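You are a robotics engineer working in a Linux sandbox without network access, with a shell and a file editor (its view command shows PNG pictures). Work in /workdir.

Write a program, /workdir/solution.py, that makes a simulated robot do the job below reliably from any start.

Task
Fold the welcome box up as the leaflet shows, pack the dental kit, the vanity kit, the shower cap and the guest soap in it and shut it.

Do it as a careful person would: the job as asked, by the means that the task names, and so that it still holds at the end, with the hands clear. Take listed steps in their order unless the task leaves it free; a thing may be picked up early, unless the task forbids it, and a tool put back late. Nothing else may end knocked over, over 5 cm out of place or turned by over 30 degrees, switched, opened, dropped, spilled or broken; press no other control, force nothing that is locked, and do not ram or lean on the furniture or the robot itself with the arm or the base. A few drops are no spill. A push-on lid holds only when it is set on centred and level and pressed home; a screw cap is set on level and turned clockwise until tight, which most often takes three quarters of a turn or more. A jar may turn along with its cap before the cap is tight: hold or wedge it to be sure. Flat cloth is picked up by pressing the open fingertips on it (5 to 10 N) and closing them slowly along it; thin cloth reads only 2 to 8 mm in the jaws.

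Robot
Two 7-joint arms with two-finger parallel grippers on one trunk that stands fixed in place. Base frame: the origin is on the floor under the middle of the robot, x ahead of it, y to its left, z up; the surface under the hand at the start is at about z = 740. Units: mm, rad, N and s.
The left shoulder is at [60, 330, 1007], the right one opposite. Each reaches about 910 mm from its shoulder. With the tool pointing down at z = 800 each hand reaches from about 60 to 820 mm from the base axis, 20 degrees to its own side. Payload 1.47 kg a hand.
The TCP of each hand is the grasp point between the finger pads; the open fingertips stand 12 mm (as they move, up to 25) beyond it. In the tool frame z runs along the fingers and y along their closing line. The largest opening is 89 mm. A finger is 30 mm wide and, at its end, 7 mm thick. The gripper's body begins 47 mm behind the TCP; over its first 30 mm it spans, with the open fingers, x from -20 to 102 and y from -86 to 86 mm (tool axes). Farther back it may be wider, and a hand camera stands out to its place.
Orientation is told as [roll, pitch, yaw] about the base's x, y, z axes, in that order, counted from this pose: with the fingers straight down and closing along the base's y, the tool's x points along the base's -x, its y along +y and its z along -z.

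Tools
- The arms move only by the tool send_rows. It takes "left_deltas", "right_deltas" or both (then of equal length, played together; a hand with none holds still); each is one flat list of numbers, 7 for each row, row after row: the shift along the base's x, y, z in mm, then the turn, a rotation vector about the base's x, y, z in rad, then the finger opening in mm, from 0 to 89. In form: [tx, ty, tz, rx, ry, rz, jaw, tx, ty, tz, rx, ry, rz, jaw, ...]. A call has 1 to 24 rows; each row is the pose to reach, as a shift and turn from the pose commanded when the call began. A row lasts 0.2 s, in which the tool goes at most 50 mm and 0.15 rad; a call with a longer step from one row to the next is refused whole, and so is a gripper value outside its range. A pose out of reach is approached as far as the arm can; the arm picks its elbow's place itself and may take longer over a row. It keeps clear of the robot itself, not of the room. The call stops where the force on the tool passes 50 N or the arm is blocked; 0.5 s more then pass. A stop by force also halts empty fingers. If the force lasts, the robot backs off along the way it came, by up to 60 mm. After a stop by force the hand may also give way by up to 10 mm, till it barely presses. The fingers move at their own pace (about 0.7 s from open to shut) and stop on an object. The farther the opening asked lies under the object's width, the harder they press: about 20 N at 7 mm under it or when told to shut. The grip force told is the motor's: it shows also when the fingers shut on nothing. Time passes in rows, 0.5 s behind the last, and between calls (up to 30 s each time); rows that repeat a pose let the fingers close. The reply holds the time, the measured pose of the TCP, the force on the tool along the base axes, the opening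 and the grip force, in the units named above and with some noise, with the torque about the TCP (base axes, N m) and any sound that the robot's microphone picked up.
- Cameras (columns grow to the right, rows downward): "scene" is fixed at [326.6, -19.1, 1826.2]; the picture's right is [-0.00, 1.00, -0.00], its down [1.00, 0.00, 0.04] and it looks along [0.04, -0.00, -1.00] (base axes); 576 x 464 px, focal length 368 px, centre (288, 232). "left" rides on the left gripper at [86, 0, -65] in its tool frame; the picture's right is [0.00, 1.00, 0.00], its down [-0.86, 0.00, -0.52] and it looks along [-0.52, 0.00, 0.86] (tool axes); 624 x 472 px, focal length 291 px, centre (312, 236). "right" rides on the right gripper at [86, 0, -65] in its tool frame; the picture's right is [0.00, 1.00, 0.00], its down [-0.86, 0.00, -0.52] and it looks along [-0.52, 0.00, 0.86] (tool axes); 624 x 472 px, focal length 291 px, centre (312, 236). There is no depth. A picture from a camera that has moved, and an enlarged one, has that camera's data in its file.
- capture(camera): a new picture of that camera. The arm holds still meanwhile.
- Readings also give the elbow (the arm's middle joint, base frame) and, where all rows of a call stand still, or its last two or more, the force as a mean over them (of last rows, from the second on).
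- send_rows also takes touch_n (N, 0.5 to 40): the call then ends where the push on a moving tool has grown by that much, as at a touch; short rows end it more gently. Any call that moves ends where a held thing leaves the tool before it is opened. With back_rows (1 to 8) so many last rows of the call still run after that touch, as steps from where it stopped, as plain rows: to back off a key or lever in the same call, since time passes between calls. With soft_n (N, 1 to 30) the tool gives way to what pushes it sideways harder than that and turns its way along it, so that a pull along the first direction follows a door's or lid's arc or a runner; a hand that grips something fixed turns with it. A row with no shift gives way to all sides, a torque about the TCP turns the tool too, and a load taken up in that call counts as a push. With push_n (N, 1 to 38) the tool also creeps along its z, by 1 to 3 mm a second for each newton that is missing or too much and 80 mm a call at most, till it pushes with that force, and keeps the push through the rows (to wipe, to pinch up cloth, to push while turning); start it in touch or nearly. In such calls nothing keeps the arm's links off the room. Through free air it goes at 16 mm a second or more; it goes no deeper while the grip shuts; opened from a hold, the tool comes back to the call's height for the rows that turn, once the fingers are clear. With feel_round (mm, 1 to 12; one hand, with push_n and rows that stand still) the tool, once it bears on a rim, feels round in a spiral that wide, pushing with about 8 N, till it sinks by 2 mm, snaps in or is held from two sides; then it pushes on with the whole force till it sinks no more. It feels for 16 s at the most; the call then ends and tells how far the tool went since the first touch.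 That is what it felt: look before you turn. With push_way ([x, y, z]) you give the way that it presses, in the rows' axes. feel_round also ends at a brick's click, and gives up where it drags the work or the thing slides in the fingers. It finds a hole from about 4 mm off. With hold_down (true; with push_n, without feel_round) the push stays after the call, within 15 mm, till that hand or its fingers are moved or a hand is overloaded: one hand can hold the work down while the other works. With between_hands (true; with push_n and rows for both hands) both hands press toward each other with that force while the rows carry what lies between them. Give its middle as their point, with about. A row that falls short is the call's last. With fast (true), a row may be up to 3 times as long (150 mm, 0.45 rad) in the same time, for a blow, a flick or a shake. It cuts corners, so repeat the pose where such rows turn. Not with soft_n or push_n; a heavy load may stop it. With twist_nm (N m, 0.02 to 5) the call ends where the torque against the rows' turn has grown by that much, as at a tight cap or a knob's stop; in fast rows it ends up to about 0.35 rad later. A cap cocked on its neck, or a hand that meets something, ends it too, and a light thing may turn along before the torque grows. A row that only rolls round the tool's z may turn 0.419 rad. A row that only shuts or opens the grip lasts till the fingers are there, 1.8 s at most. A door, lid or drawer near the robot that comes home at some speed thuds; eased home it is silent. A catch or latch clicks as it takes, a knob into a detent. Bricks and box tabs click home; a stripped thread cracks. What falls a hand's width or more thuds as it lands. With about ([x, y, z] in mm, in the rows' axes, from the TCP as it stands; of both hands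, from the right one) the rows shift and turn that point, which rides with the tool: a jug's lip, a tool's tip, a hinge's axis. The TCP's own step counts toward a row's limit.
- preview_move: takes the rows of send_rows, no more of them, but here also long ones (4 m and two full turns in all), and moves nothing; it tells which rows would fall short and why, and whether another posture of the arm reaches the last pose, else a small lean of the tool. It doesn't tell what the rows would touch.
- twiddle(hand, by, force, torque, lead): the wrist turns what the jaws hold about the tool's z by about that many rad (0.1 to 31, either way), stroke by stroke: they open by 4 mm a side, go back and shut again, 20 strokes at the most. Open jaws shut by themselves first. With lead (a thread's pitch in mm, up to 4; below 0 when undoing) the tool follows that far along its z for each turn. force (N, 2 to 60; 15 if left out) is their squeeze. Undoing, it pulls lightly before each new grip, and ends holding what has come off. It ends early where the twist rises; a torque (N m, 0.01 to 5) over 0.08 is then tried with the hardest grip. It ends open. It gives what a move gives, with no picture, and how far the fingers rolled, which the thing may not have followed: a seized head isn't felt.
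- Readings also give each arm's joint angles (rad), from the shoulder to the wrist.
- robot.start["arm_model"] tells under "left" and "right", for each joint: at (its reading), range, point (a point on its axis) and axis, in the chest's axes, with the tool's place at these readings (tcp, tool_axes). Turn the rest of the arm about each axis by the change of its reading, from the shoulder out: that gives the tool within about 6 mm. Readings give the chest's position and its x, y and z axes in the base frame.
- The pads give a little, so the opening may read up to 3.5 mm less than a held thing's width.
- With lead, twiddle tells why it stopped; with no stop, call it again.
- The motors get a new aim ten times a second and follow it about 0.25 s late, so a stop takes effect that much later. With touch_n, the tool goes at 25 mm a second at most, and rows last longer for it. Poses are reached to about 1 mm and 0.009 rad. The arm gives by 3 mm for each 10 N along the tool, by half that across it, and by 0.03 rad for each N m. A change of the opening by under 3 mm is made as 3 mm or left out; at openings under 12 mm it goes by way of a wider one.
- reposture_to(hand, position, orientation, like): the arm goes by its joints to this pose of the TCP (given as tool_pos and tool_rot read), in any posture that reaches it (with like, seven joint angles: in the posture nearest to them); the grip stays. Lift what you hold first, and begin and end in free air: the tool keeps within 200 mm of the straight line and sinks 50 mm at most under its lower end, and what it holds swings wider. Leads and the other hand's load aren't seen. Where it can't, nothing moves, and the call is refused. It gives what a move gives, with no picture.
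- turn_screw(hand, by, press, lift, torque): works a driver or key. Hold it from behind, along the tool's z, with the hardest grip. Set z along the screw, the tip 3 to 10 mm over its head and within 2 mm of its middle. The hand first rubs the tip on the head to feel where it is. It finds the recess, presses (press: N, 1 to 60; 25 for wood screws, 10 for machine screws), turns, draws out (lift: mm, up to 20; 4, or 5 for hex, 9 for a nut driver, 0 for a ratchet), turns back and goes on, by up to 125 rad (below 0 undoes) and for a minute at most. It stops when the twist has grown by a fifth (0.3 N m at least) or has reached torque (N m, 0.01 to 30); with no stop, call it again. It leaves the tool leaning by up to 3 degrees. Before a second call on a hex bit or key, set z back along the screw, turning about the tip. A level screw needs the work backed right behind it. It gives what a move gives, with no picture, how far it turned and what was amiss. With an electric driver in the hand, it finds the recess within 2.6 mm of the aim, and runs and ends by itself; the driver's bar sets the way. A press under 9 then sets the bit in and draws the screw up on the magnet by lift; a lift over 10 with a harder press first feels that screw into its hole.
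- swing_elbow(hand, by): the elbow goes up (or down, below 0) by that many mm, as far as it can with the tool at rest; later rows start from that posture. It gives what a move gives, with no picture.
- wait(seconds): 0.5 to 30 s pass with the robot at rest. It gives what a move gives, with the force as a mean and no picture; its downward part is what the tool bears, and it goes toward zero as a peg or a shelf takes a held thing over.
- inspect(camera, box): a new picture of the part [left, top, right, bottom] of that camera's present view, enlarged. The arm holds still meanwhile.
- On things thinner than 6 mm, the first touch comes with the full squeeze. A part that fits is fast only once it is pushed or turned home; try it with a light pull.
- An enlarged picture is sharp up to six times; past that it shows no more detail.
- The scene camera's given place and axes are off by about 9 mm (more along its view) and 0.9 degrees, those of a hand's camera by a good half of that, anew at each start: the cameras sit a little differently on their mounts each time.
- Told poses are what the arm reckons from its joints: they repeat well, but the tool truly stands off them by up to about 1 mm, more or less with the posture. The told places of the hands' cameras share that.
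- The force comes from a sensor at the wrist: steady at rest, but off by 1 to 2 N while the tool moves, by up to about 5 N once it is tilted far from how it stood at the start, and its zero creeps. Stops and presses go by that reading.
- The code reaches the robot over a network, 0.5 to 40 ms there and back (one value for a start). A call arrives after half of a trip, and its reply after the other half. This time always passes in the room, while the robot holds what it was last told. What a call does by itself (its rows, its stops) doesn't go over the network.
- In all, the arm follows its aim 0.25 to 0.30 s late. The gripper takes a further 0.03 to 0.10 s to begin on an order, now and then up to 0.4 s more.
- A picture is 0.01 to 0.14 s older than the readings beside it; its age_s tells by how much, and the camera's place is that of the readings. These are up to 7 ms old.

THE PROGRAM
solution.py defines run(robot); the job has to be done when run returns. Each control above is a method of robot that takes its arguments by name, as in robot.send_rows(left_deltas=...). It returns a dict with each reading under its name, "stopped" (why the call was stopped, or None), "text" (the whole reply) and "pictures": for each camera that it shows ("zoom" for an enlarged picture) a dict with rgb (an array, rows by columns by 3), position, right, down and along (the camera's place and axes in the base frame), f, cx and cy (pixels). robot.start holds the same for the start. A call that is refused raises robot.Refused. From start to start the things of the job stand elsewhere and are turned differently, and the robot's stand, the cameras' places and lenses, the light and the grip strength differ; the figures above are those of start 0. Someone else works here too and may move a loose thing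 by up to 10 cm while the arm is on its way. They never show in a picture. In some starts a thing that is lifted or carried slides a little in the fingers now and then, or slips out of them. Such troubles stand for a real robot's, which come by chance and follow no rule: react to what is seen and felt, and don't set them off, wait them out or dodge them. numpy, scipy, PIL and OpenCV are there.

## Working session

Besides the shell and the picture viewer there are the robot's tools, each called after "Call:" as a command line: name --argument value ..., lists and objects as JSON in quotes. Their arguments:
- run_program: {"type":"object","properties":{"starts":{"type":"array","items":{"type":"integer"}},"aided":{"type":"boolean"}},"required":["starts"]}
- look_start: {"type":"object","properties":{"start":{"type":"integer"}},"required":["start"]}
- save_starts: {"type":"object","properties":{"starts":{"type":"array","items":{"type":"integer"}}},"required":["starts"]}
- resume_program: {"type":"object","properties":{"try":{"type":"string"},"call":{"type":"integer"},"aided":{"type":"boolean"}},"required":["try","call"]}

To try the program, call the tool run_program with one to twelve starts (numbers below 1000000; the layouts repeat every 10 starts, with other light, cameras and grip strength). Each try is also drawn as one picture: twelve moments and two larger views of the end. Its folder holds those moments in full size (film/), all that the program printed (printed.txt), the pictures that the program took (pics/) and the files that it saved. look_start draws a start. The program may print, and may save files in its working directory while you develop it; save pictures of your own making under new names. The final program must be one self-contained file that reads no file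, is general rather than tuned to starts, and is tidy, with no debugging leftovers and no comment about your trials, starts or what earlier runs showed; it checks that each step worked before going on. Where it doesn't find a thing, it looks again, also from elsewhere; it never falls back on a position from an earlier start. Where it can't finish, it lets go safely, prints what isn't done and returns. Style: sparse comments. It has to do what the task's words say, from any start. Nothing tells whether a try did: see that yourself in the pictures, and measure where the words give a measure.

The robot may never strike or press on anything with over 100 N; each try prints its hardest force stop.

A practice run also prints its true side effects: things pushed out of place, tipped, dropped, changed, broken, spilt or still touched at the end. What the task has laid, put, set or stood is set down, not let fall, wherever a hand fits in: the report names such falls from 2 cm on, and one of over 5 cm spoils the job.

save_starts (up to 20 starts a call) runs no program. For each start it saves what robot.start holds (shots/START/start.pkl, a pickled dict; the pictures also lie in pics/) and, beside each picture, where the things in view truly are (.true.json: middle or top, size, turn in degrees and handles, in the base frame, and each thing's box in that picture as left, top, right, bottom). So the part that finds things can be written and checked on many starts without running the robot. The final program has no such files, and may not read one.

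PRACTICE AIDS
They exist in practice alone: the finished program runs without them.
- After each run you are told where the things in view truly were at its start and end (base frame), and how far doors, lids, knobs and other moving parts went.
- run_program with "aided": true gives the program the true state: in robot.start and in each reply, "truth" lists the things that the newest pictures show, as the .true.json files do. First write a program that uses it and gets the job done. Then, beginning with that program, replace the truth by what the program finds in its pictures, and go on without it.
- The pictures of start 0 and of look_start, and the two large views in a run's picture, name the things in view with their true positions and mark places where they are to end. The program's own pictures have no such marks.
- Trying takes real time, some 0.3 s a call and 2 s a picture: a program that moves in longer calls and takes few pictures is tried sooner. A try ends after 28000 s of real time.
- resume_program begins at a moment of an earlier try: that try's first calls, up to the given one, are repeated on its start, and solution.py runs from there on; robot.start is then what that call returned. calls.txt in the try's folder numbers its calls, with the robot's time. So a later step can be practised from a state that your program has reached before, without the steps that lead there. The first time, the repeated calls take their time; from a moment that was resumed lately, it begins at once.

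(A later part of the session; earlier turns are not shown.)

View /workdir/tmp/m.png

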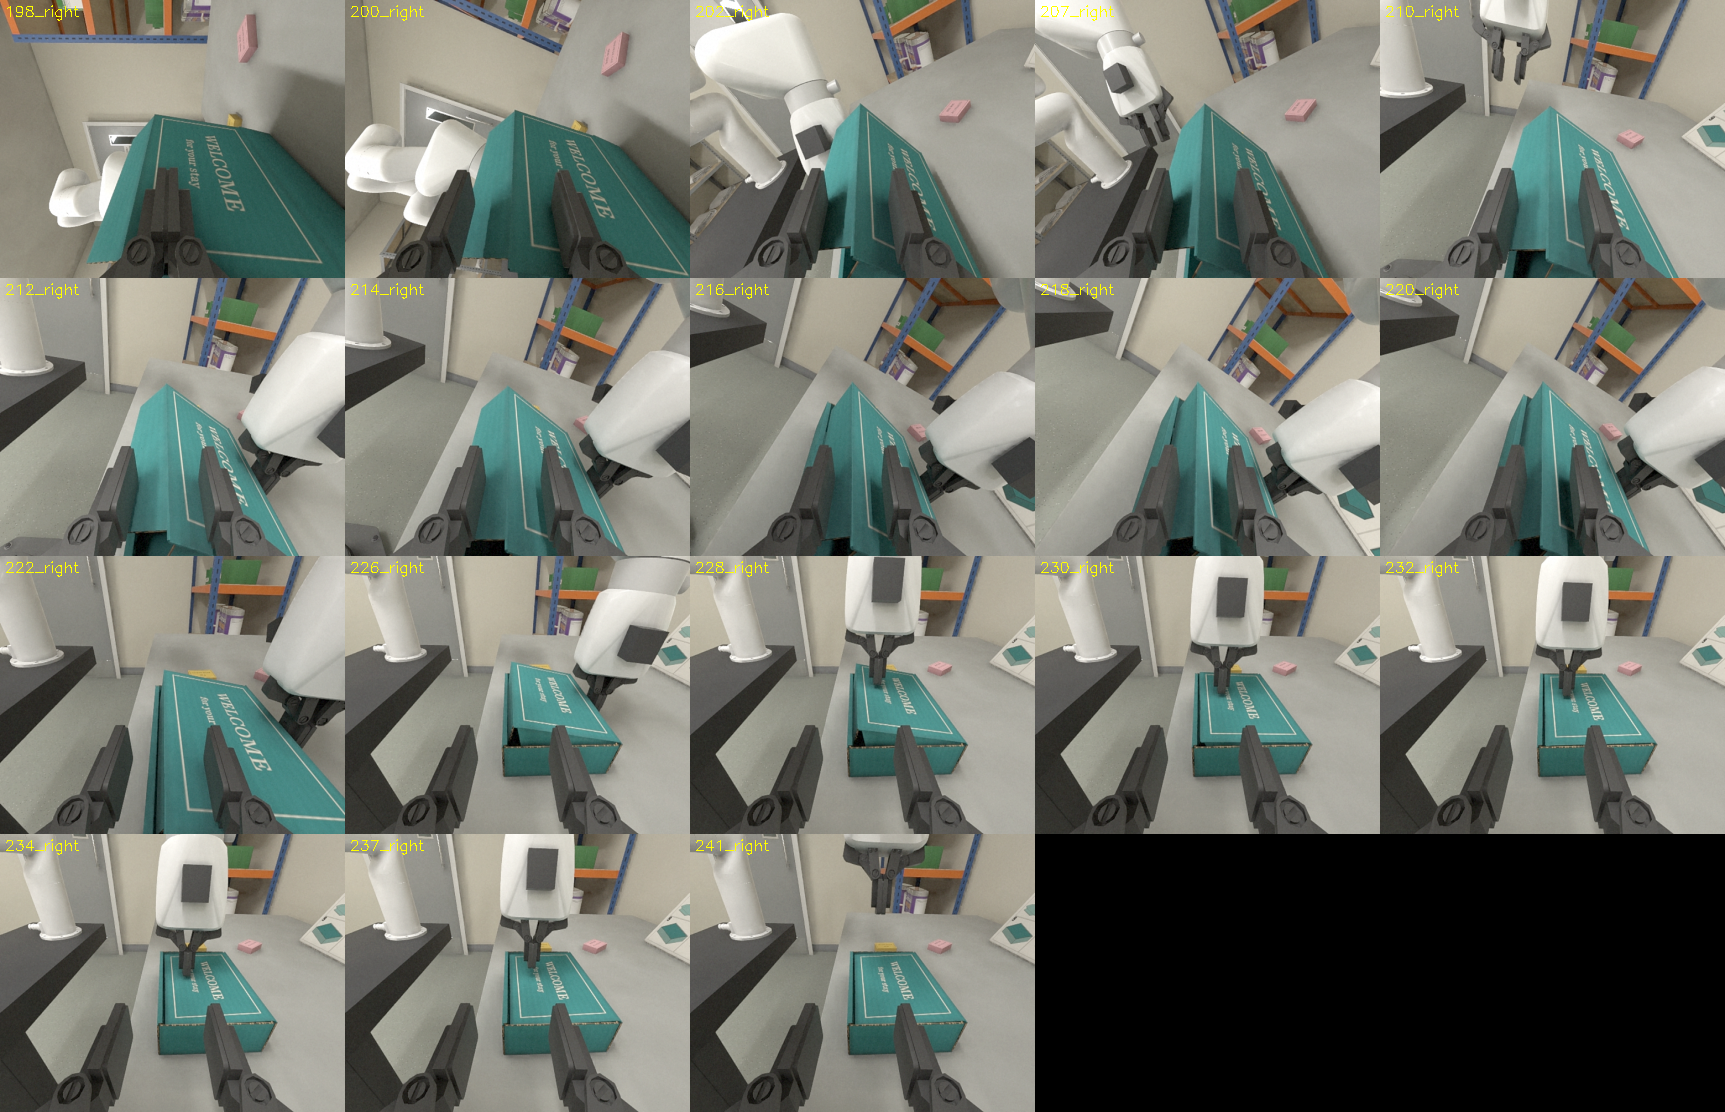

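```bash
cd /workdir && ls && cat exp/lib.py
```

```text
__pycache__
exp
kin.py
mk.sh
mont.py
pics
runs
shots
solution.py
start0
tmp
vis.py
import numpy as np, cv2, pickle
from scipy.spatial.transform import Rotation as Rot
np.set_printoptions(suppress=True,precision=2,linewidth=200)
R0=np.diag([-1.,1.,-1.]); TZ=740.
SGN={'right':1,'left':-1}; OTHER={'right':'left','left':'right'}
def rv(v): return Rot.from_rotvec(np.asarray(v,float)).as_matrix()
def logR(R): return Rot.from_matrix(R).as_rotvec()
def Rx(d): return rv([np.radians(d),0,0])
def Ry(d): return rv([0,np.radians(d),0])
def Rz(d): return rv([0,0,np.radians(d)])
def unit(v): v=np.asarray(v,float); return v/np.linalg.norm(v)
def V(*a): return np.array(a,float)
def sin(d): return np.sin(np.radians(d))
def cos(d): return np.cos(np.radians(d))
def proj(p,X):
    D=np.asarray(X,float)-p['position']; z=D@p['along']
    return np.stack([p['cx']+p['f']*(D@p['right'])/z,p['cy']+p['f']*(D@p['down'])/z],-1)
def tool(z,x):
    z=unit(z); x=np.asarray(x,float); x=unit(x-z*(x@z)); return np.stack([x,np.cross(z,x),z],1)
def tipz(w):
    q=np.linspace(0,0.87,60); op=2*(35+35.465*np.cos(q)-42.039*np.sin(q)-26.003)
    z=59.098+35.465*np.sin(q)+42.039*np.cos(q)+61-150
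    return float(np.interp(w,op[::-1],z[::-1]))
def split(h,Q):
    a=np.cross([0,0,-1.],Q[:,2]); n=np.linalg.norm(a)
    t=a/max(n,1e-9)*np.arctan2(n,-Q[2,2]); x=rv(-t)@Q[:,0]
    w=np.degrees(np.arctan2(-SGN[h]*x[1],x[0]))
    return t,(w+220)%360-220
def join(h,t,w): return rv(t)@tool((0,0,-1),(cos(w),-SGN[h]*sin(w),0))
class Bot:
    def __init__(s,robot):
        s.robot=robot; s.r=robot.start; s.cmd={}; s.jaw={}; s.seen={}
        for h in ('left','right'):
            s.cmd[h]=s.pose(h); s.jaw[h]=float(np.clip(s.r[h+'_gripper_width'],0,89))
            if s.jaw[h]>88: s.jaw[h]=89.
    def pose(s,h):
        return np.array(s.r[h+'_tool_pos'],float), Rot.from_euler('xyz',s.r[h+'_tool_rot']).as_matrix()@R0
    def force(s,h): return np.array(s.r[h+'_contact_force'],float)
    def sync(s,h): s.cmd[h]=s.pose(h)
    def take(s,r):
        s.r={**s.r,**r}
        for k in r:
            if 'reach' in k or 'sound' in k or 'hear' in k: print('NOTE',k,r[k])
        for l in r.get('text','').split('\n'):
            if 'click' in l or 'thud' in l or 'crack' in l: print('TEXT',l[:200])
        return r
    def play(s,paths,**kw):
        n=max(len(p) for p in paths.values())
        for i in range(0,n,24):
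            a={}
            for h,p in paths.items():
                p=list(p)+[p[-1]]*(n-len(p)); p0,Q0=s.cmd[h]; rows=[]
                for P,Q,j in p[i:i+24]: rows+=[*(P-p0),*logR(Q@Q0.T),float(j)]
                a[h+'_deltas']=[float(x) for x in rows]; s.cmd[h]=(np.array(P),Q); s.jaw[h]=j
            r=s.take(s.robot.send_rows(**a,**kw))
            if r['stopped'] and 'as much as was asked' not in r['stopped']: print('STOP',r['stopped'][:200])
            short=any('reach' in k for k in r)
            if r['stopped'] or short or 'push_n' in kw or 'soft_n' in kw:
                for h in paths: s.sync(h)
            if r['stopped'] or short: break
        return r
    def line(s,h,P=None,Q=None,jaw=None,step=45,turn=0.14,frm=None,n=None):
        p0,Q0=frm or s.cmd[h]
        P=p0 if P is None else np.asarray(P,float); Q=Q0 if Q is None else Q; jaw=s.jaw[h] if jaw is None else jaw
        (t0,w0),(t1,w1)=split(h,Q0),split(h,Q)
        a=np.hypot(np.linalg.norm(t1-t0),np.radians(w1-w0))*1.03
        n=max(n or 1,int(np.ceil(max(np.linalg.norm(P-p0)/step,a/turn))))
        while True:
            out=[(p0+(P-p0)*t,join(h,t0+(t1-t0)*t,w0+(w1-w0)*t),jaw) for t in np.arange(1,n+1)/n]
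            Qs=[Q0]+[o[1] for o in out]
            if max(np.linalg.norm(logR(x@y.T)) for x,y in zip(Qs,Qs[1:]))<0.148: return out
            n+=1
    def way(s,h,poses,**kw):
        path=[]
        for p in poses: path+=s.line(h,*p,frm=path[-1][:2] if path else None,**kw)
        return path
    def thru(s,h,poses,step=45,**kw): return s.play({h:s.way(h,poses,step=step)},**kw)
    def go(s,h,P=None,Q=None,jaw=None,step=45,turn=0.14,n=None,**kw):
        path=s.line(h,P,Q,jaw,step,turn,n=n); r=s.play({h:path},**kw)
        if r['stopped'] and 'left the tool' in r['stopped']: r=s.play({h:s.line(h,*path[-1],step,turn)},**kw)
        return r
    def rel(s,h,d,**kw): return s.go(h,s.cmd[h][0]+np.asarray(d,float),**kw)
    def wait(s,t): return s.take(s.robot.wait(seconds=t))
    def show(s,tag='',hs=('left','right')):
        o=f"[{s.r['clock']:.1f}] {tag}"
        for h in hs:
            p,Q=s.pose(h); o+=f" | {h[0]} p={p.round(1).tolist()} e={(p-s.cmd[h][0]).round(1).tolist()} F={s.force(h).round(1).tolist()} w={s.r[h+'_gripper_width']}"
        print(o)
    def truth(s,name=None):
        t={x['name'].replace('welcome box ',''):x for x in s.r.get('truth',[])}
        return t if name is None else t.get(name)
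    def angles(s): return {k:v['now'] for k,v in s.truth().items() if 'now' in v}
    def cap(s,c): return s.take(s.robot.capture(camera=c))['pictures'][c]
    def zoom(s,X,half=60,cam='scene'):
        if not hasattr(s,'sc'): s.sc=s.robot.start.get('pictures',{}).get('scene') or s.cap('scene')
        u,v=proj(s.sc,X); hv=half*464/576
        u=np.clip(u,half,576-half); v=np.clip(v,hv,464-hv)
        return s.take(s.robot.inspect(camera=cam,box=[int(u-half),int(v-hv),int(u+half),int(v+hv)]))['pictures']['zoom']
class Box:
    def __init__(s,c,yaw): s.c=V(c[0],c[1],740); s.R=Rz(yaw); s.yaw=yaw
    def P(s,*p): return s.c+s.R@V(*p)
    def D(s,*d): return s.R@V(*d)
    def turned(s,Y,Z,a,move=False):
        o=Box(s.c,s.yaw); p=s.P(0,Y,Z); o.R=s.R@Rx(a); o.c=p if move else p-o.R@V(0,Y,Z); return o
    def lid(s,back,lid=0): return s.turned(69.5,1,back,True).turned(51.5,0,lid,True)
    def inv(s,p): return s.R.T@(np.asarray(p)-s.c)
    def __repr__(s): return f'Box({s.c[0]:.1f},{s.c[1]:.1f},{s.yaw:.1f})'
    def aim(s,h,p,w=0,lean=0,pitch=0,jaw=0,off=(0,0)):
        M=s.R@np.diag([SGN[h],1,1]); L=M@Ry(lean)@Rx(pitch)
        x,y,z=L@V(sin(w),cos(w),0),L@V(cos(w),-sin(w),0),L@V(0,0,-1)
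        return s.c+M@V(*p)-off[0]*x-off[1]*y-tipz(jaw)*z,tool(z,x),jaw
def boxtruth(b):
    t=b.truth()['welcome box']; return Box(t['centre'],t['yaw'])
def boxfit(b):
    t=b.truth(); m={'welcome box':(0,0),'left side':(-96,0),'right side':(96,0),'front wall':(0,-69.5),'back wall':(0,69.5)}
    A=[];W=[]
    for k,v in m.items():
        if k in t: A.append(v); W.append(t[k].get('pivot',t[k]['centre'])[:2])
    if len(A)<3: return boxtruth(b)
    A=np.array(A,float);W=np.array(W); a=A-A.mean(0); w=W-W.mean(0)
    yaw=np.degrees(np.arctan2((a[:,0]*w[:,1]-a[:,1]*w[:,0]).sum(),(a*w).sum()))
    return Box(W.mean(0)-Rz(yaw)[:2,:2]@A.mean(0),yaw)
def ang(b,*keys):
    a=b.angles(); short=lambda k:''.join(w[0] for w in k.split()).upper()
    return ' '.join(f"{short(k)}={v:.0f}" for k,v in sorted(a.items()) if (not keys or any(s in k for s in keys)))
def hover(pose,dz): return (pose[0]+V(0,0,dz),pose[1],pose[2])
def travel(b,goals,z=860):
    paths={}
    for h,(P,Q,j) in goals.items():
        p0,Q0=b.cmd[h]; zz=max(z,P[2]); ps=[]
        if p0[2]<zz-1: ps.append((V(p0[0],p0[1],zz),Q0,b.jaw[h]))
        ps.append((V(P[0],P[1],zz),Q,j))
        if zz>P[2]+1: ps.append((P,Q,j))
        paths[h]=b.way(h,ps)
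    return b.play(paths)
def press(b,h,n):
    b.rel(h,[0,0,-15],touch_n=3)
    z=b.pose(h)[0][2]
    b.rel(h,[0,0,0],push_n=n,push_way=[0,0,-1],hold_down=True,n=3)
    return z
def lift_off(b,h,dz=35):
    b.rel(h,[0,0,dz]); b.sync(h)

TIP=np.array([(x,y*t,z) for x in (-15,15) for y in (-1,1) for t,z in ((7,0),(12,-9))],float)
def against(Q,p,n,gap=0):
    return p+n*(gap+np.max(-(TIP@Q.T)@n))-tipz(0)*Q[:,2],Q,0
```

```bash
cd /workdir && cat exp/prim.py && echo ------- && cat exp/e7.py && echo ------- && cat exp/e8.py
```

```text
def drag(b,B,G,h='right'):
    travel(b,{h:hover(B.aim(h,(0,0,2),w=-180,jaw=89),8)}); press(b,h,15)
    shove(b,h,G)
    lift_off(b,h)
def shove(b,h,G,n=13,**kw):
    for i in range(3):
        B=boxfit(b); p,Q=b.cmd[h]; turn=(G.yaw-B.yaw+180)%360-180; d=np.linalg.norm(B.c-G.c)
        if d<3 and abs(turn)<2.5: break
        laps=int(np.ceil(abs(turn)/18)) if abs(turn)>1.5+0.1*d else 0
        k=max(8*laps,int(d/18)+1,int(abs(turn)/3)+1); path=[]
        for t in np.arange(1,k+1)/k:
            T=Rz(turn*t); a=360*laps*t
            path.append((B.c+(G.c-B.c)*t+T@(p-B.c)+18*V(1-cos(a),sin(a),0),T@Q,b.jaw[h]))
        e=path[-1]; u=e[0]-(path[-2][0] if k>1 else p); path.append((e[0]+unit(u)*0.15*n,e[1],e[2])); path.append(e)
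        for j in range(0,len(path),24):
            z=b.cmd[h][0][2]; b.play({h:[(V(P[0],P[1],z),Q_,w) for P,Q_,w in path[j:j+24]]},push_n=n,push_way=[0,0,-1],**kw)
        print('dragged',boxfit(b))
def hold_pose(B,h,X=52,Y=22,jaw=45,lean=8): return B.aim(h,(X,Y,2),w=90,lean=lean,jaw=jaw,off=(15*(lean>10),0))
def side_tip(B,h,X,Y,Z,lean=30): return B.aim(h,(X,Y,Z),lean=lean,off=(0,-7))
def side_push(B,h,a,Y=0,r=40,lean=30):
    if a<90-lean:
        return side_tip(B,h,96+51*cos(a)-13*sin(lean),Y,51*sin(a)-13*cos(lean),lean)
    n=V(sin(a),0,-cos(a)); p=V(96+r*cos(a),Y,1+r*sin(a))+n
    return B.aim(h,p,lean=lean,off=(0,-7 if a<90+lean else 7))
def fold_side(b,B,h,edge,top=141,hold=8):
    s=SGN[h]; Y=(edge-B.P(s*138,0,0)[0])/B.D(0,1,0)[0]-19; print('Y',Y)
    travel(b,{h:side_tip(B,h,162,Y,15)},z=780)
    b.thru(h,[side_tip(B,h,158,Y,-11),side_tip(B,h,146,Y,-11)]+[side_push(B,h,a,Y) for a in np.arange(0,31,10)]); b.show(ang(b,h),[h])
    b.thru(h,[side_push(B,h,a,Y) for a in np.arange(40,71,10)]); b.show(ang(b,h),[h])
    b.thru(h,[side_push(B,h,a,y) for a,y in zip(np.linspace(75,top,8),[Y/2,-20,0,0,0,0,0,0])]); b.show(ang(b,h),[h])
    b.wait(hold); b.show(ang(b,h),[h])
    b.thru(h,[side_push(B,h,a) for a in np.linspace(top,90,4)[1:]]+[side_tip(B,h,115,0,45),side_tip(B,h,125,0,70)]); b.show('rest '+ang(b,h),[h])
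def sides(b,h,edge):
    B=boxfit(b); o=OTHER[h]
    travel(b,{o:hover(hold_pose(B,o,48,0,89),8),h:side_tip(B,h,190,-80,80)})
    press(b,o,15)
    shove(b,o,Box((edge+max(70,378-edge),0),-90-14*SGN[h]),15,hold_down=True)
    B=boxfit(b); print(B)
    fold_side(b,B,h,edge); print(boxfit(b))
def ear_push(B,h,e,a,r=44,gap=0,Z=10,tilt=12):
    d=V(-sin(a),e*cos(a),0); n=V(cos(a),e*sin(a),0)
    p=V(96,e*67.5,Z)+r*d+n*(1+gap+15*abs(n[0])+8*abs(n[1]))
    return B.aim(h,p,w=90,lean=tilt*n[0],pitch=-tilt*n[1])
def fold_ear(b,B,h,e,top=162,hold=3.0):
    travel(b,{h:ear_push(B,h,e,0,gap=16,r=48)},z=840)
    b.thru(h,[ear_push(B,h,e,a,r=48) for a in range(0,46,15)]); b.show(ang(b,h),[h])
    b.thru(h,[ear_push(B,h,e,a) for a in np.linspace(60,top,8)]); b.show(ang(b,h),[h])
    b.wait(hold)
    b.thru(h,[ear_push(B,h,e,a) for a in np.linspace(top,90,5)[1:]]+[ear_push(B,h,e,80,gap=6),ear_push(B,h,e,80,gap=6,Z=70)]); b.show('rest '+ang(b,h),[h])

def front_tip(B,h,Y,Z,pitch=30,jaw=0,back=7,X=18): return B.aim(h,(X,Y,Z),w=90,pitch=pitch,jaw=jaw,off=(0,-jaw/2-back))
def fold_front(b,B,h):
    T=lambda *a,**k:front_tip(B,h,*a,**k); A=lambda t='':b.show(t+ang(b,'wall','front','side'),[h])
    travel(b,{h:T(-193,15)},z=840)
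    up=lambda a:T(-69.5-107*cos(a)+16*sin(30),107*sin(a)-16*cos(30))
    b.thru(h,[T(-189,-14),T(-175,-14)]+[up(a) for a in range(0,31,10)]); A()
    b.thru(h,[up(a) for a in (40,50)]); A()
    face=lambda a,r:T(-69.5-r*cos(a)-sin(a),1+r*sin(a)-cos(a))
    b.thru(h,[face(60,88),face(70,86),face(80,84)]); A()
    b.thru(h,[face(90,84)]); A()
    def roll(psi,d,pitch,jaw):
        p=V(-67.3,53.5)+d*V(cos(psi),-sin(psi))+V(sin(psi),cos(psi))*(1+2.2*(psi>0)*sin(psi))
        return T(p[0],p[1],pitch,jaw,back=7*(psi<-pitch))
    b.thru(h,[roll(-70,30,26,20),roll(-50,30,22,42),roll(-30,31,20,42)]); A('-30 ')
    b.thru(h,[roll(-15,31,20,42),roll(0,31,20,42)]); A('0 ')
    for psi,d,pitch in ((15,32,18),(30,33,14),(45,35,8),(60,36,3),(72,36,0),(82,36,0)):
        Y=-67.3+d*cos(psi)+sin(psi)*(1+2.2*sin(psi)); w=(Y+72)/cos(pitch)
        b.go(h,*roll(psi,d,pitch,w),n=2); A(f'{psi} ')
    P,Q,_=T(-67.3,16,0,0,back=0)
    r=b.go(h,P,Q,0,n=4); A('shut ')
    b.go(h,P,Q,25,n=3); A('open ')
    b.rel(h,[0,0,70]); A('up ')
def grip_side(b,B,h,Y=25,lean=-1.5,n=12):
    travel(b,{h:B.aim(h,(101,Y,62),jaw=44)},z=850)
    b.go(h,*B.aim(h,(101,Y,12),jaw=44))
    P,Q,_=B.aim(h,(96,Y,8),lean=lean,jaw=0)
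    b.go(h,P,Q,30); b.go(h,P,Q,0,n=3); b.show('pinched '+ang(b,'side'),[h])
    b.rel(h,[0,0,0],push_n=n,push_way=[0,0,-1],hold_down=True,n=3); b.show('pressed '+ang(b,'side'),[h])
-------
def run(robot):
    b=Bot(robot); b.cap('scene'); B=boxfit(b); h='right'; print(B)
    T=lambda *a,**k:front_tip(B,h,*a,**k); A=lambda t='':b.show(t+ang(b,'wall','front','side')+f" G={b.r[h+'_gripper_force']}",[h])
    def both(Z,w,dY=0): return T(-71.5+w+dY,Z,0,w,back=0)
    A()
    b.go(h,*both(17,25),n=2); A('a ')
    b.go(h,*both(11,21),n=2); A('b ')
    P,Q,_=both(10,12)
    b.go(h,P,Q,8,n=4); A('8 ')
    b.go(h,P,Q,2,n=4); A('2 ')
    P,Q,_=both(10,8)
    b.go(h,P+V(0,0,2),Q,2,n=4); A('up2 ')
    b.go(h,P+V(0,0,4),Q,2,n=4); A('up4 ')
    b.go(h,P,Q,25,n=3); A('open ')
    b.rel(h,[0,0,70]); A('up ')
    b.cap('right')
-------
def both(b,goals,**kw):
    return b.play({h:b.way(h,ps) for h,ps in goals.items()},**kw)
def wing(L,h,a,u=15,jaw=0,s=80): return L.aim(h,(92.5+u*cos(a),s,u*sin(a)),lean=90-a,jaw=jaw)
def run(robot):
    b=Bot(robot); b.cap('scene'); l,r='left','right'
    A=lambda t='':b.show(t+' '+ang(b,'wall','lid','flap','back'))
    b.go(l,jaw=30,n=2); lift_off(b,l,75)
    b.go(r,V(520,-330,900))
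    b.cap('scene'); B=boxfit(b); print(B); A()
    for k,v in b.truth().items():
        if 'lid' in k or 'flap' in k: print(v)
    F=lambda B,Z,j:B.aim(l,(30,-67.5,Z),w=90,jaw=j)
    travel(b,{l:F(B,62,35)},z=840)
    b.go(l,*F(B,15,35)); b.go(l,F(B,15,0)[0],jaw=0,n=2); A('pinched')
    T=lambda t:B.turned(-70.5,0,t)
    b.thru(l,[F(T(t),15,0) for t in (5,10,15,20,25)]); b.cap('scene'); A('tilted')
    L=T(25).lid(0)
    b.go(r,*wing(L,r,0,90,60)); A('beside'); b.cap(r)
    b.go(r,*wing(L,r,0,15,60)); b.go(r,wing(L,r,0)[0],jaw=0,n=2); A('wing pinched')
    ts=np.linspace(0,1,7)[1:]
    b.play({l:[F(T(25*(1-t)),15,0) for t in ts],r:[wing(T(25*(1-t)).lid(45*t),r,0) for t in ts]}); A('45')
    b.thru(r,[wing(B.lid(a),r,0) for a in np.linspace(45,90,7)[1:]]); b.cap('scene'); A('90'); print(boxfit(b))
    b.wait(3); b.cap(r); A('held')
```

```bash
cd /workdir && cat exp/e9.py && echo ------- && cat exp/e14.py; ls exp runs
```

```text
def wing(L,h,a,u=15,jaw=0,s=80): return L.aim(h,(92.5+u*cos(a),s,u*sin(a)),lean=90-a,jaw=jaw)
def wing_push(L,h,a,r=34,jaw=50,gap=0,s=80):
    x=92.5+r*cos(a)+(1+gap)*sin(a); n=r*sin(a)-(1+gap)*cos(a)
    n-=np.interp(a,[0,25,80,100],[12,7,7,0])
    return L.aim(h,(x,s,n-jaw/2),lean=90,jaw=jaw)
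def fold_wing(b,L,h,A):
    b.go(h,*wing_push(L,h,0,90,gap=12)); A('beside')
    b.thru(h,[wing_push(L,h,0,32,gap=12)]+[wing_push(L,h,a) for a in (0,15,30)]); A('30')
    b.thru(h,[wing_push(L,h,a) for a in (45,60,75,90)]); A('90')
    b.thru(h,[wing_push(L,h,a) for a in (105,120,135)]); A('135')
    b.go(h,*wing(L,h,0,-34,50)); A('in')
    b.go(h,wing(L,h,0,-34)[0],jaw=0,n=3); A('crushed')
def flap_push(L,h,a,r=32,gap=0,X=0):
    s=132+r*cos(a)+(1+gap)*sin(a); n=r*sin(a)-(1+gap)*cos(a)
    n-=np.interp(a,[0,29,80,100,151,180],[12,7,7,-7,-7,-12])
    return L.aim(h,(X,s,n),w=90,pitch=-90)
def run(robot):
    b=Bot(robot); b.cap('scene'); l,r='left','right'
    def A(t=''):
        b.show(t+' '+ang(b,'lid','flap','back')+f" T={b.r['left_torque']} {b.r['right_torque']} G={b.r['left_gripper_force']} {b.r['right_gripper_force']}")
    B=Box((497.6,-8),-89.8); L=B.lid(90); b.jaw[l]=b.jaw[r]=0
    b.go(r,jaw=14,n=2); b.go(r,*wing(L,r,0,-28,14)); b.go(r,wing(L,r,0,-28)[0],jaw=0,n=2); A('deep')
    b.go(l,jaw=30,n=2); b.rel(l,[0,0,70]); b.cap('scene'); A('free'); print(boxfit(b))
    b.go(l,V(470,200,900))
    fold_wing(b,L,l,A); b.cap(l); A()
    b.go(r,jaw=40,n=2); b.go(r,*wing(L,r,0,90,40)); b.cap(r); A('right off')
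    fold_wing(b,L,r,A); b.cap(r); A()
    b.go(r,jaw=60,n=2); b.go(r,*wing(L,r,0,70,60)); b.cap(r); A('right off')
    b.thru(r,[(L.P(170,200,-10),b.cmd[r][1],0),flap_push(L,r,0,70,12,50)])
    b.thru(r,[flap_push(L,r,0,32,12,50)]+[flap_push(L,r,a,X=50) for a in (0,15,30,45,60,75,90)]); b.cap('scene'); A('flap 90')
    b.thru(r,[flap_push(L,r,a,X=30) for a in (105,120,135,150,160,168)]); b.cap(l); A('flap 168')
    b.wait(5)
    b.thru(r,[flap_push(L,r,a,X=30) for a in (150,130,110,90,70)]+[flap_push(L,r,70,gap=40,X=30)]); b.cap('scene'); A('flap rest')
    b.cap(l); b.cap(r)
-------
def wing(L,h,a,u=15,jaw=0,s=80): return L.aim(h,(92.5+u*cos(a),s,u*sin(a)),lean=90-a,jaw=jaw)
def flap_push(L,h,a,r=32,gap=0,X=0):
    s=132+r*cos(a)+(1+gap)*sin(a); n=r*sin(a)-(1+gap)*cos(a)
    n-=np.interp(a,[0,29,80,100,151,180],[12,7,7,-7,-7,-12])
    return L.aim(h,(X,s,n),w=90,pitch=-90)
def chain(B,a): return B.lid(min(a,90),max(a-90,0))
def vee(B,h,a,flap=92,X=52,r=26,gap=0):
    d=V(28+r*cos(flap)+sin(flap),1+r*sin(flap)-cos(flap)); jaw=np.linalg.norm(d)
    return chain(B,a).turned(104,-1-gap,-np.degrees(np.arctan2(*d)),True).aim(h,(X,15,jaw/2),lean=90,jaw=jaw)
def under(B,h,a,X=52):
    L=chain(B,a); return against(B.aim(h,(0,0,0),lean=90)[1],L.P(SGN[h]*X,112,-1),L.D(0,0,-1))
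def run(robot):
    b=Bot(robot); b.cap('scene'); l,r='left','right'
    def A(t=''):
        b.show(t+' '+ang(b,'lid','flap','back wall'))
    B=Box((497.6,-8),-89.8); L=B.lid(90); b.jaw[l]=b.jaw[r]=0
    b.thru(r,[flap_push(L,r,a,X=50) for a in (100,112)])
    b.thru(r,[flap_push(L,r,90,X=50),flap_push(L,r,70,gap=40,X=50)]); b.go(r,V(520,-300,1000)); b.cap('scene'); A('flap')
    b.thru(l,[wing(B.lid(a),l,0,-34,0) for a in (80,70,60,50,42)])
    L=B.lid(42); O=lambda X,j:L.aim(l,(X,80,j/2-4),lean=90,jaw=j)
    b.thru(l,[O(58,j) for j in (15,25,35,45,60)]); b.go(l,*O(150,60)); b.cap('scene'); A('free')
    B=boxfit(b); print(B)
    F=lambda d,j:B.aim(l,(52+d*sin(25),-67.5-(j>0)*8,30+d*cos(25)),w=90,lean=25,jaw=j)
    b.thru(l,[(V(480,260,930),b.cmd[l][1],32),F(70,32),F(0,32)]); b.go(l,F(0,0)[0],jaw=0,n=3); b.cap('scene'); A('held'); print(boxfit(b))
    P,Q,j=under(B,r,30)
    b.thru(r,[(P+B.D(110,0,60),Q,j),(P+B.D(90,0,0),Q,j),(P,Q,j)]); b.cap(r); A('under')
    b.thru(r,[under(B,r,a) for a in (40,50,60,70,80)]); b.cap(r); A('up')
    b.thru(r,[vee(B,r,82,10),vee(B,r,86,25),vee(B,r,90,40)]); b.cap(r); A('open')
    b.thru(r,[vee(B,r,a,f) for a,f in ((98,55),(106,65),(112,72),(117,78))]); b.cap(r); A('27'); print(boxfit(b))
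    b.go(l,*F(0,25),n=2); b.go(l,*F(45,25)); b.go(l,*B.aim(l,(150,-120,120),w=90,lean=25,jaw=25)); b.cap(r); b.cap('scene'); A('let go'); print(boxfit(b))
    b.thru(r,[vee(B,r,a,78) for a in (127,137,145,152)]); b.cap(r); A('62'); print(boxfit(b))
    K=lambda X,Y,Z:B.aim(l,(X,Y+12,Z),w=90,pitch=-5)
    b.thru(l,[K(160,90,120),K(10,90,100),K(10,85,25),K(10,70.5,25)]); b.cap(r); A('stop'); print(boxfit(b))
    for a,f,rr in ((154,92,26),(156,110,26),(160,112,26),(164,112,22)):
        b.go(r,*vee(B,r,a,f,r=rr),n=2); b.cap(r); A(f'{a}'); print(boxfit(b))
    b.thru(r,[vee(B,r,165,80,r=22),vee(B,r,166,50,r=22),vee(B,r,168,30,r=22)]); b.cap(r); A('rolled')
    b.rel(r,[0,0,25],n=2); b.rel(r,B.D(100,0,0)); b.cap(r); A('r off')
    T=lambda Z,Y=-30:B.aim(l,(10,Y,Z),w=90,lean=10)
    b.thru(l,[K(10,85,25),K(10,85,110),T(110),T(75)]); b.cap(r); A('on lid')
    for Z in (60,55,50):
        b.go(l,*T(Z),n=2); b.cap(r); A(f'{Z}')
    b.wait(5)
    b.rel(l,[0,0,15],n=5); b.cap(r); A('15')
    b.rel(l,[0,0,80],n=4); b.wait(3); b.cap(r); b.cap('scene'); A('off'); print(b.angles())
    b.wait(20); b.cap('scene'); print(b.angles())
exp:
e1.py
e10.py
e11.py
e12.py
e13.py
e14.py
e2.py
e3.py
e4.py
e5.py
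e6.py
e7.py
e8.py
e9.py
lib.py
prim.py

runs:
002_start3
003_start6
004_start0
005_start0
006_start0
007_start0
008_start0
009_start0
010_start0
011_start0
012_start0
013_start0
014_start0
015_start0
016_start1
017_start1
018_start5
019_start1
020_start1
021_start1
022_start1
023_start1
024_start1
025_start1
026_start1
027_start1
028_start1
029_start1
030_start1
031_start1
032_start1
033_start1
034_start1
```

```bash
cd /workdir && cat exp/e4.py; echo ------; cat exp/e5.py; echo ------; cat exp/e6.py; echo -----; cat mk.sh mont.py vis.py; cat kin.py
```

```text
def run(robot):
    b=Bot(robot); B=boxfit(b)
    b.go('left',[400,300,950])
    drag(b,B,Box((425,0),-90)); B=boxfit(b); print(B.c,B.yaw)
    B=fold_side(b,B,'right'); print(B.c,B.yaw)
    b.rel('left',[0,0,30])
    B=fold_side(b,B,'left'); B=boxfit(b); print(B.c,B.yaw)
    fold_ear(b,B,'left',-1)
    fold_ear(b,B,'left',1)
    b.zoom(B.P(0,0,0),70)
    b.cap('left'); b.cap('right')
------
def probe(b,B,h,p,d,tag,x=(0,-1,0)):
    d=V(*d); Q=B.R@tool((0,0,-1),x); o=Q.T@B.D(*d); o=o*(7 if abs(o[1])>0.5 else 15)
    def sp(u,Z): return (B.P(*(V(*p)+d*u+V(0,0,Z)))-Q@(o+V(0,0,24.3)),Q,0)
    travel(b,{h:sp(-8,12)},z=800); b.go(h,*sp(-8,4),n=2); f0=b.force(h)
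    b.rel(h,[0,0,-10],touch_n=2)
    dz=b.pose(h)[0][2]-sp(0,0)[0][2]; print(tag,'dz',round(dz,1))
    for u in (-2,0,1.5,3,4.5,6):
        b.go(h,*sp(u,dz-0.2),n=1); f=B.R.T@(b.force(h)-f0); q=B.R.T@(b.pose(h)[0]-sp(0,0)[0])
        print(u,round(q@d,1),round(q[2],1),f.round(1))
        if -f@d>6 or q[2]>dz+1.4: break
    b.go(h,*sp(-8,dz+1))
def run(robot):
    np.set_printoptions(suppress=True)
    b=Bot(robot); B=boxfit(b); h='right'
    b.go('left',[400,350,950])
    rev=lambda B:Box(B.c,B.yaw-180)
    B=rev(B); G=Box((590,0),-90)
    pose=lambda B:at(B,(0,-30,2),(0,0,-1),(0,-1,0),(0,0,tipz(89)),89)
    travel(b,{h:hover(pose(B),8)}); press(b,h,15)
    for i in range(2):
        B=rev(boxfit(b)); p,Q=b.cmd[h]; T=G.R@B.R.T
        b.go(h,G.c+T@(p-B.c),T@Q,step=20,turn=0.06,push_n=15,push_way=[0,0,-1])
    b.rel(h,[0,0,20]); b.rel(h,[0,0,20]); B=rev(boxfit(b))
    for h in ('right','left'):
        o=OTHER[h]; s=SGN[h]
        travel(b,{o:hover(hold_pose(B,o),8),h:hover(side_pose(B,h,158,0),8)},z=860)
        press(b,o,22); B=rev(boxfit(b)); print(B.c,B.yaw)
        probe(b,B,h,(s*148,0,0),(-s,0,0),h+' hand')
        b.rel(o,[0,0,30])
------
def run(robot):
    b=Bot(robot); b.cap('scene'); edge=360
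    B=boxfit(b)
    lift_off(b,'left',70)
    grip_side(b,B,'left'); B=boxfit(b); print(B)
    fold_front(b,B,'right')
    print(ang(b)); b.cap('right'); b.zoom(B.P(0,0,0),60)
-----
#!/bin/bash
cat /workdir/exp/lib.py "$@" > /workdir/solution.py; python3 -m py_compile /workdir/solution.py
import sys, glob, cv2, numpy as np
# mont.py run pattern cols [scale] [idx...]
run=glob.glob(f'/workdir/runs/{int(sys.argv[1]):03d}_*')[0]
pat=sys.argv[2]; cols=int(sys.argv[3]); sc=float(sys.argv[4]) if len(sys.argv)>4 else 1
fs=sorted(glob.glob(f'{run}/{pat}.png'))
if len(sys.argv)>5:
    idx=eval('np.arange(len(fs))['+sys.argv[5]+']'); fs=[fs[i] for i in idx]
W,H=int(576*sc),int(464*sc)
ims=[]
for f in fs:
    im=cv2.resize(cv2.imread(f),(W,H),interpolation=cv2.INTER_AREA if sc<1 else cv2.INTER_CUBIC)
    im=(255*(im/255.)**0.7).astype(np.uint8)
    cv2.putText(im,f.split('/')[-1][:-4],(4,16),0,0.5,(0,255,255),1); ims.append(im)
while len(ims)%cols: ims.append(np.zeros((H,W,3),np.uint8))
cv2.imwrite('/workdir/tmp/m.png',np.vstack([np.hstack(ims[i:i+cols]) for i in range(0,len(ims),cols)]))
print(len(fs))
import json, numpy as np, cv2
def load(p):
    d=json.load(open(p[:-4]+'.json')); d={k:(np.array(v) if isinstance(v,list) else v) for k,v in d.items()}
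    d['rgb']=cv2.imread(p)[:,:,::-1].copy(); return d
def proj(p,X):
    D=np.asarray(X,float)-p['position']; z=D@p['along']
    return np.stack([p['cx']+p['f']*(D@p['right'])/z,p['cy']+p['f']*(D@p['down'])/z],-1)
def warp(p,X):
    uv=proj(p,X).astype(np.float32)-0.5
    im=cv2.remap(p['rgb'],uv[...,0],uv[...,1],cv2.INTER_CUBIC)
    h,w=p['rgb'].shape[:2]
    ok=(uv[...,0]>1)&(uv[...,0]<w-2)&(uv[...,1]>1)&(uv[...,1]<h-2)
    return im,ok
import pickle, numpy as np
from scipy.spatial.transform import Rotation as Rot
S=pickle.load(open('/workdir/shots/0/start.pkl','rb')); M=S['arm_model']; CH=np.array([0,0,1007.])
def rot(a,t):
    K=np.array([[0,-a[2],a[1]],[a[2],0,-a[0]],[-a[1],a[0],0]]); return np.eye(3)+np.sin(t)*K+(1-np.cos(t))*K@K
def fk(h,q):
    m=M[h]; R=np.eye(3); t=np.zeros(3); P=[];A=[]
    for i in range(7):
        a=np.array(m['axis'][i]); a/=np.linalg.norm(a); p=np.array(m['point'][i])
        P.append(R@p+t+CH); A.append(R@a)
        Ri=rot(a,q[i]-m['at'][i]); t=t+R@(p-Ri@p); R=R@Ri
    return R@np.array(m['tcp'])+t+CH, R@np.array(m['tool_axes']).T, np.array(P), np.array(A)
def ik(h,p,Q,q0=None,it=150):
    m=M[h]; rg=np.array(m['range']); q=np.array(m['at'] if q0 is None else q0,float); mid=rg.mean(1); half=(rg[:,1]-rg[:,0])/2
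    for k in range(it):
        x,R,P,A=fk(h,q); e=np.r_[(p-x)/300,Rot.from_matrix(Q@R.T).as_rotvec()]
        J=np.r_[np.cross(A,x-P).T/300,A.T]
        Ji=J.T@np.linalg.inv(J@J.T+1e-4*np.eye(6)); u=(q-mid)/half
        dq=Ji@e+(np.eye(7)-Ji@J)@(-0.3*u**7)*(k<it-30)
        n=np.abs(dq).max(); q=np.clip(q+dq*min(1,0.15/max(n,1e-9)),rg[:,0]+.02,rg[:,1]-.02)
        if n<1e-4: break
    x,R,P,A=fk(h,q)
    return q,np.linalg.norm(p-x),np.linalg.norm(Rot.from_matrix(Q@R.T).as_rotvec())
```

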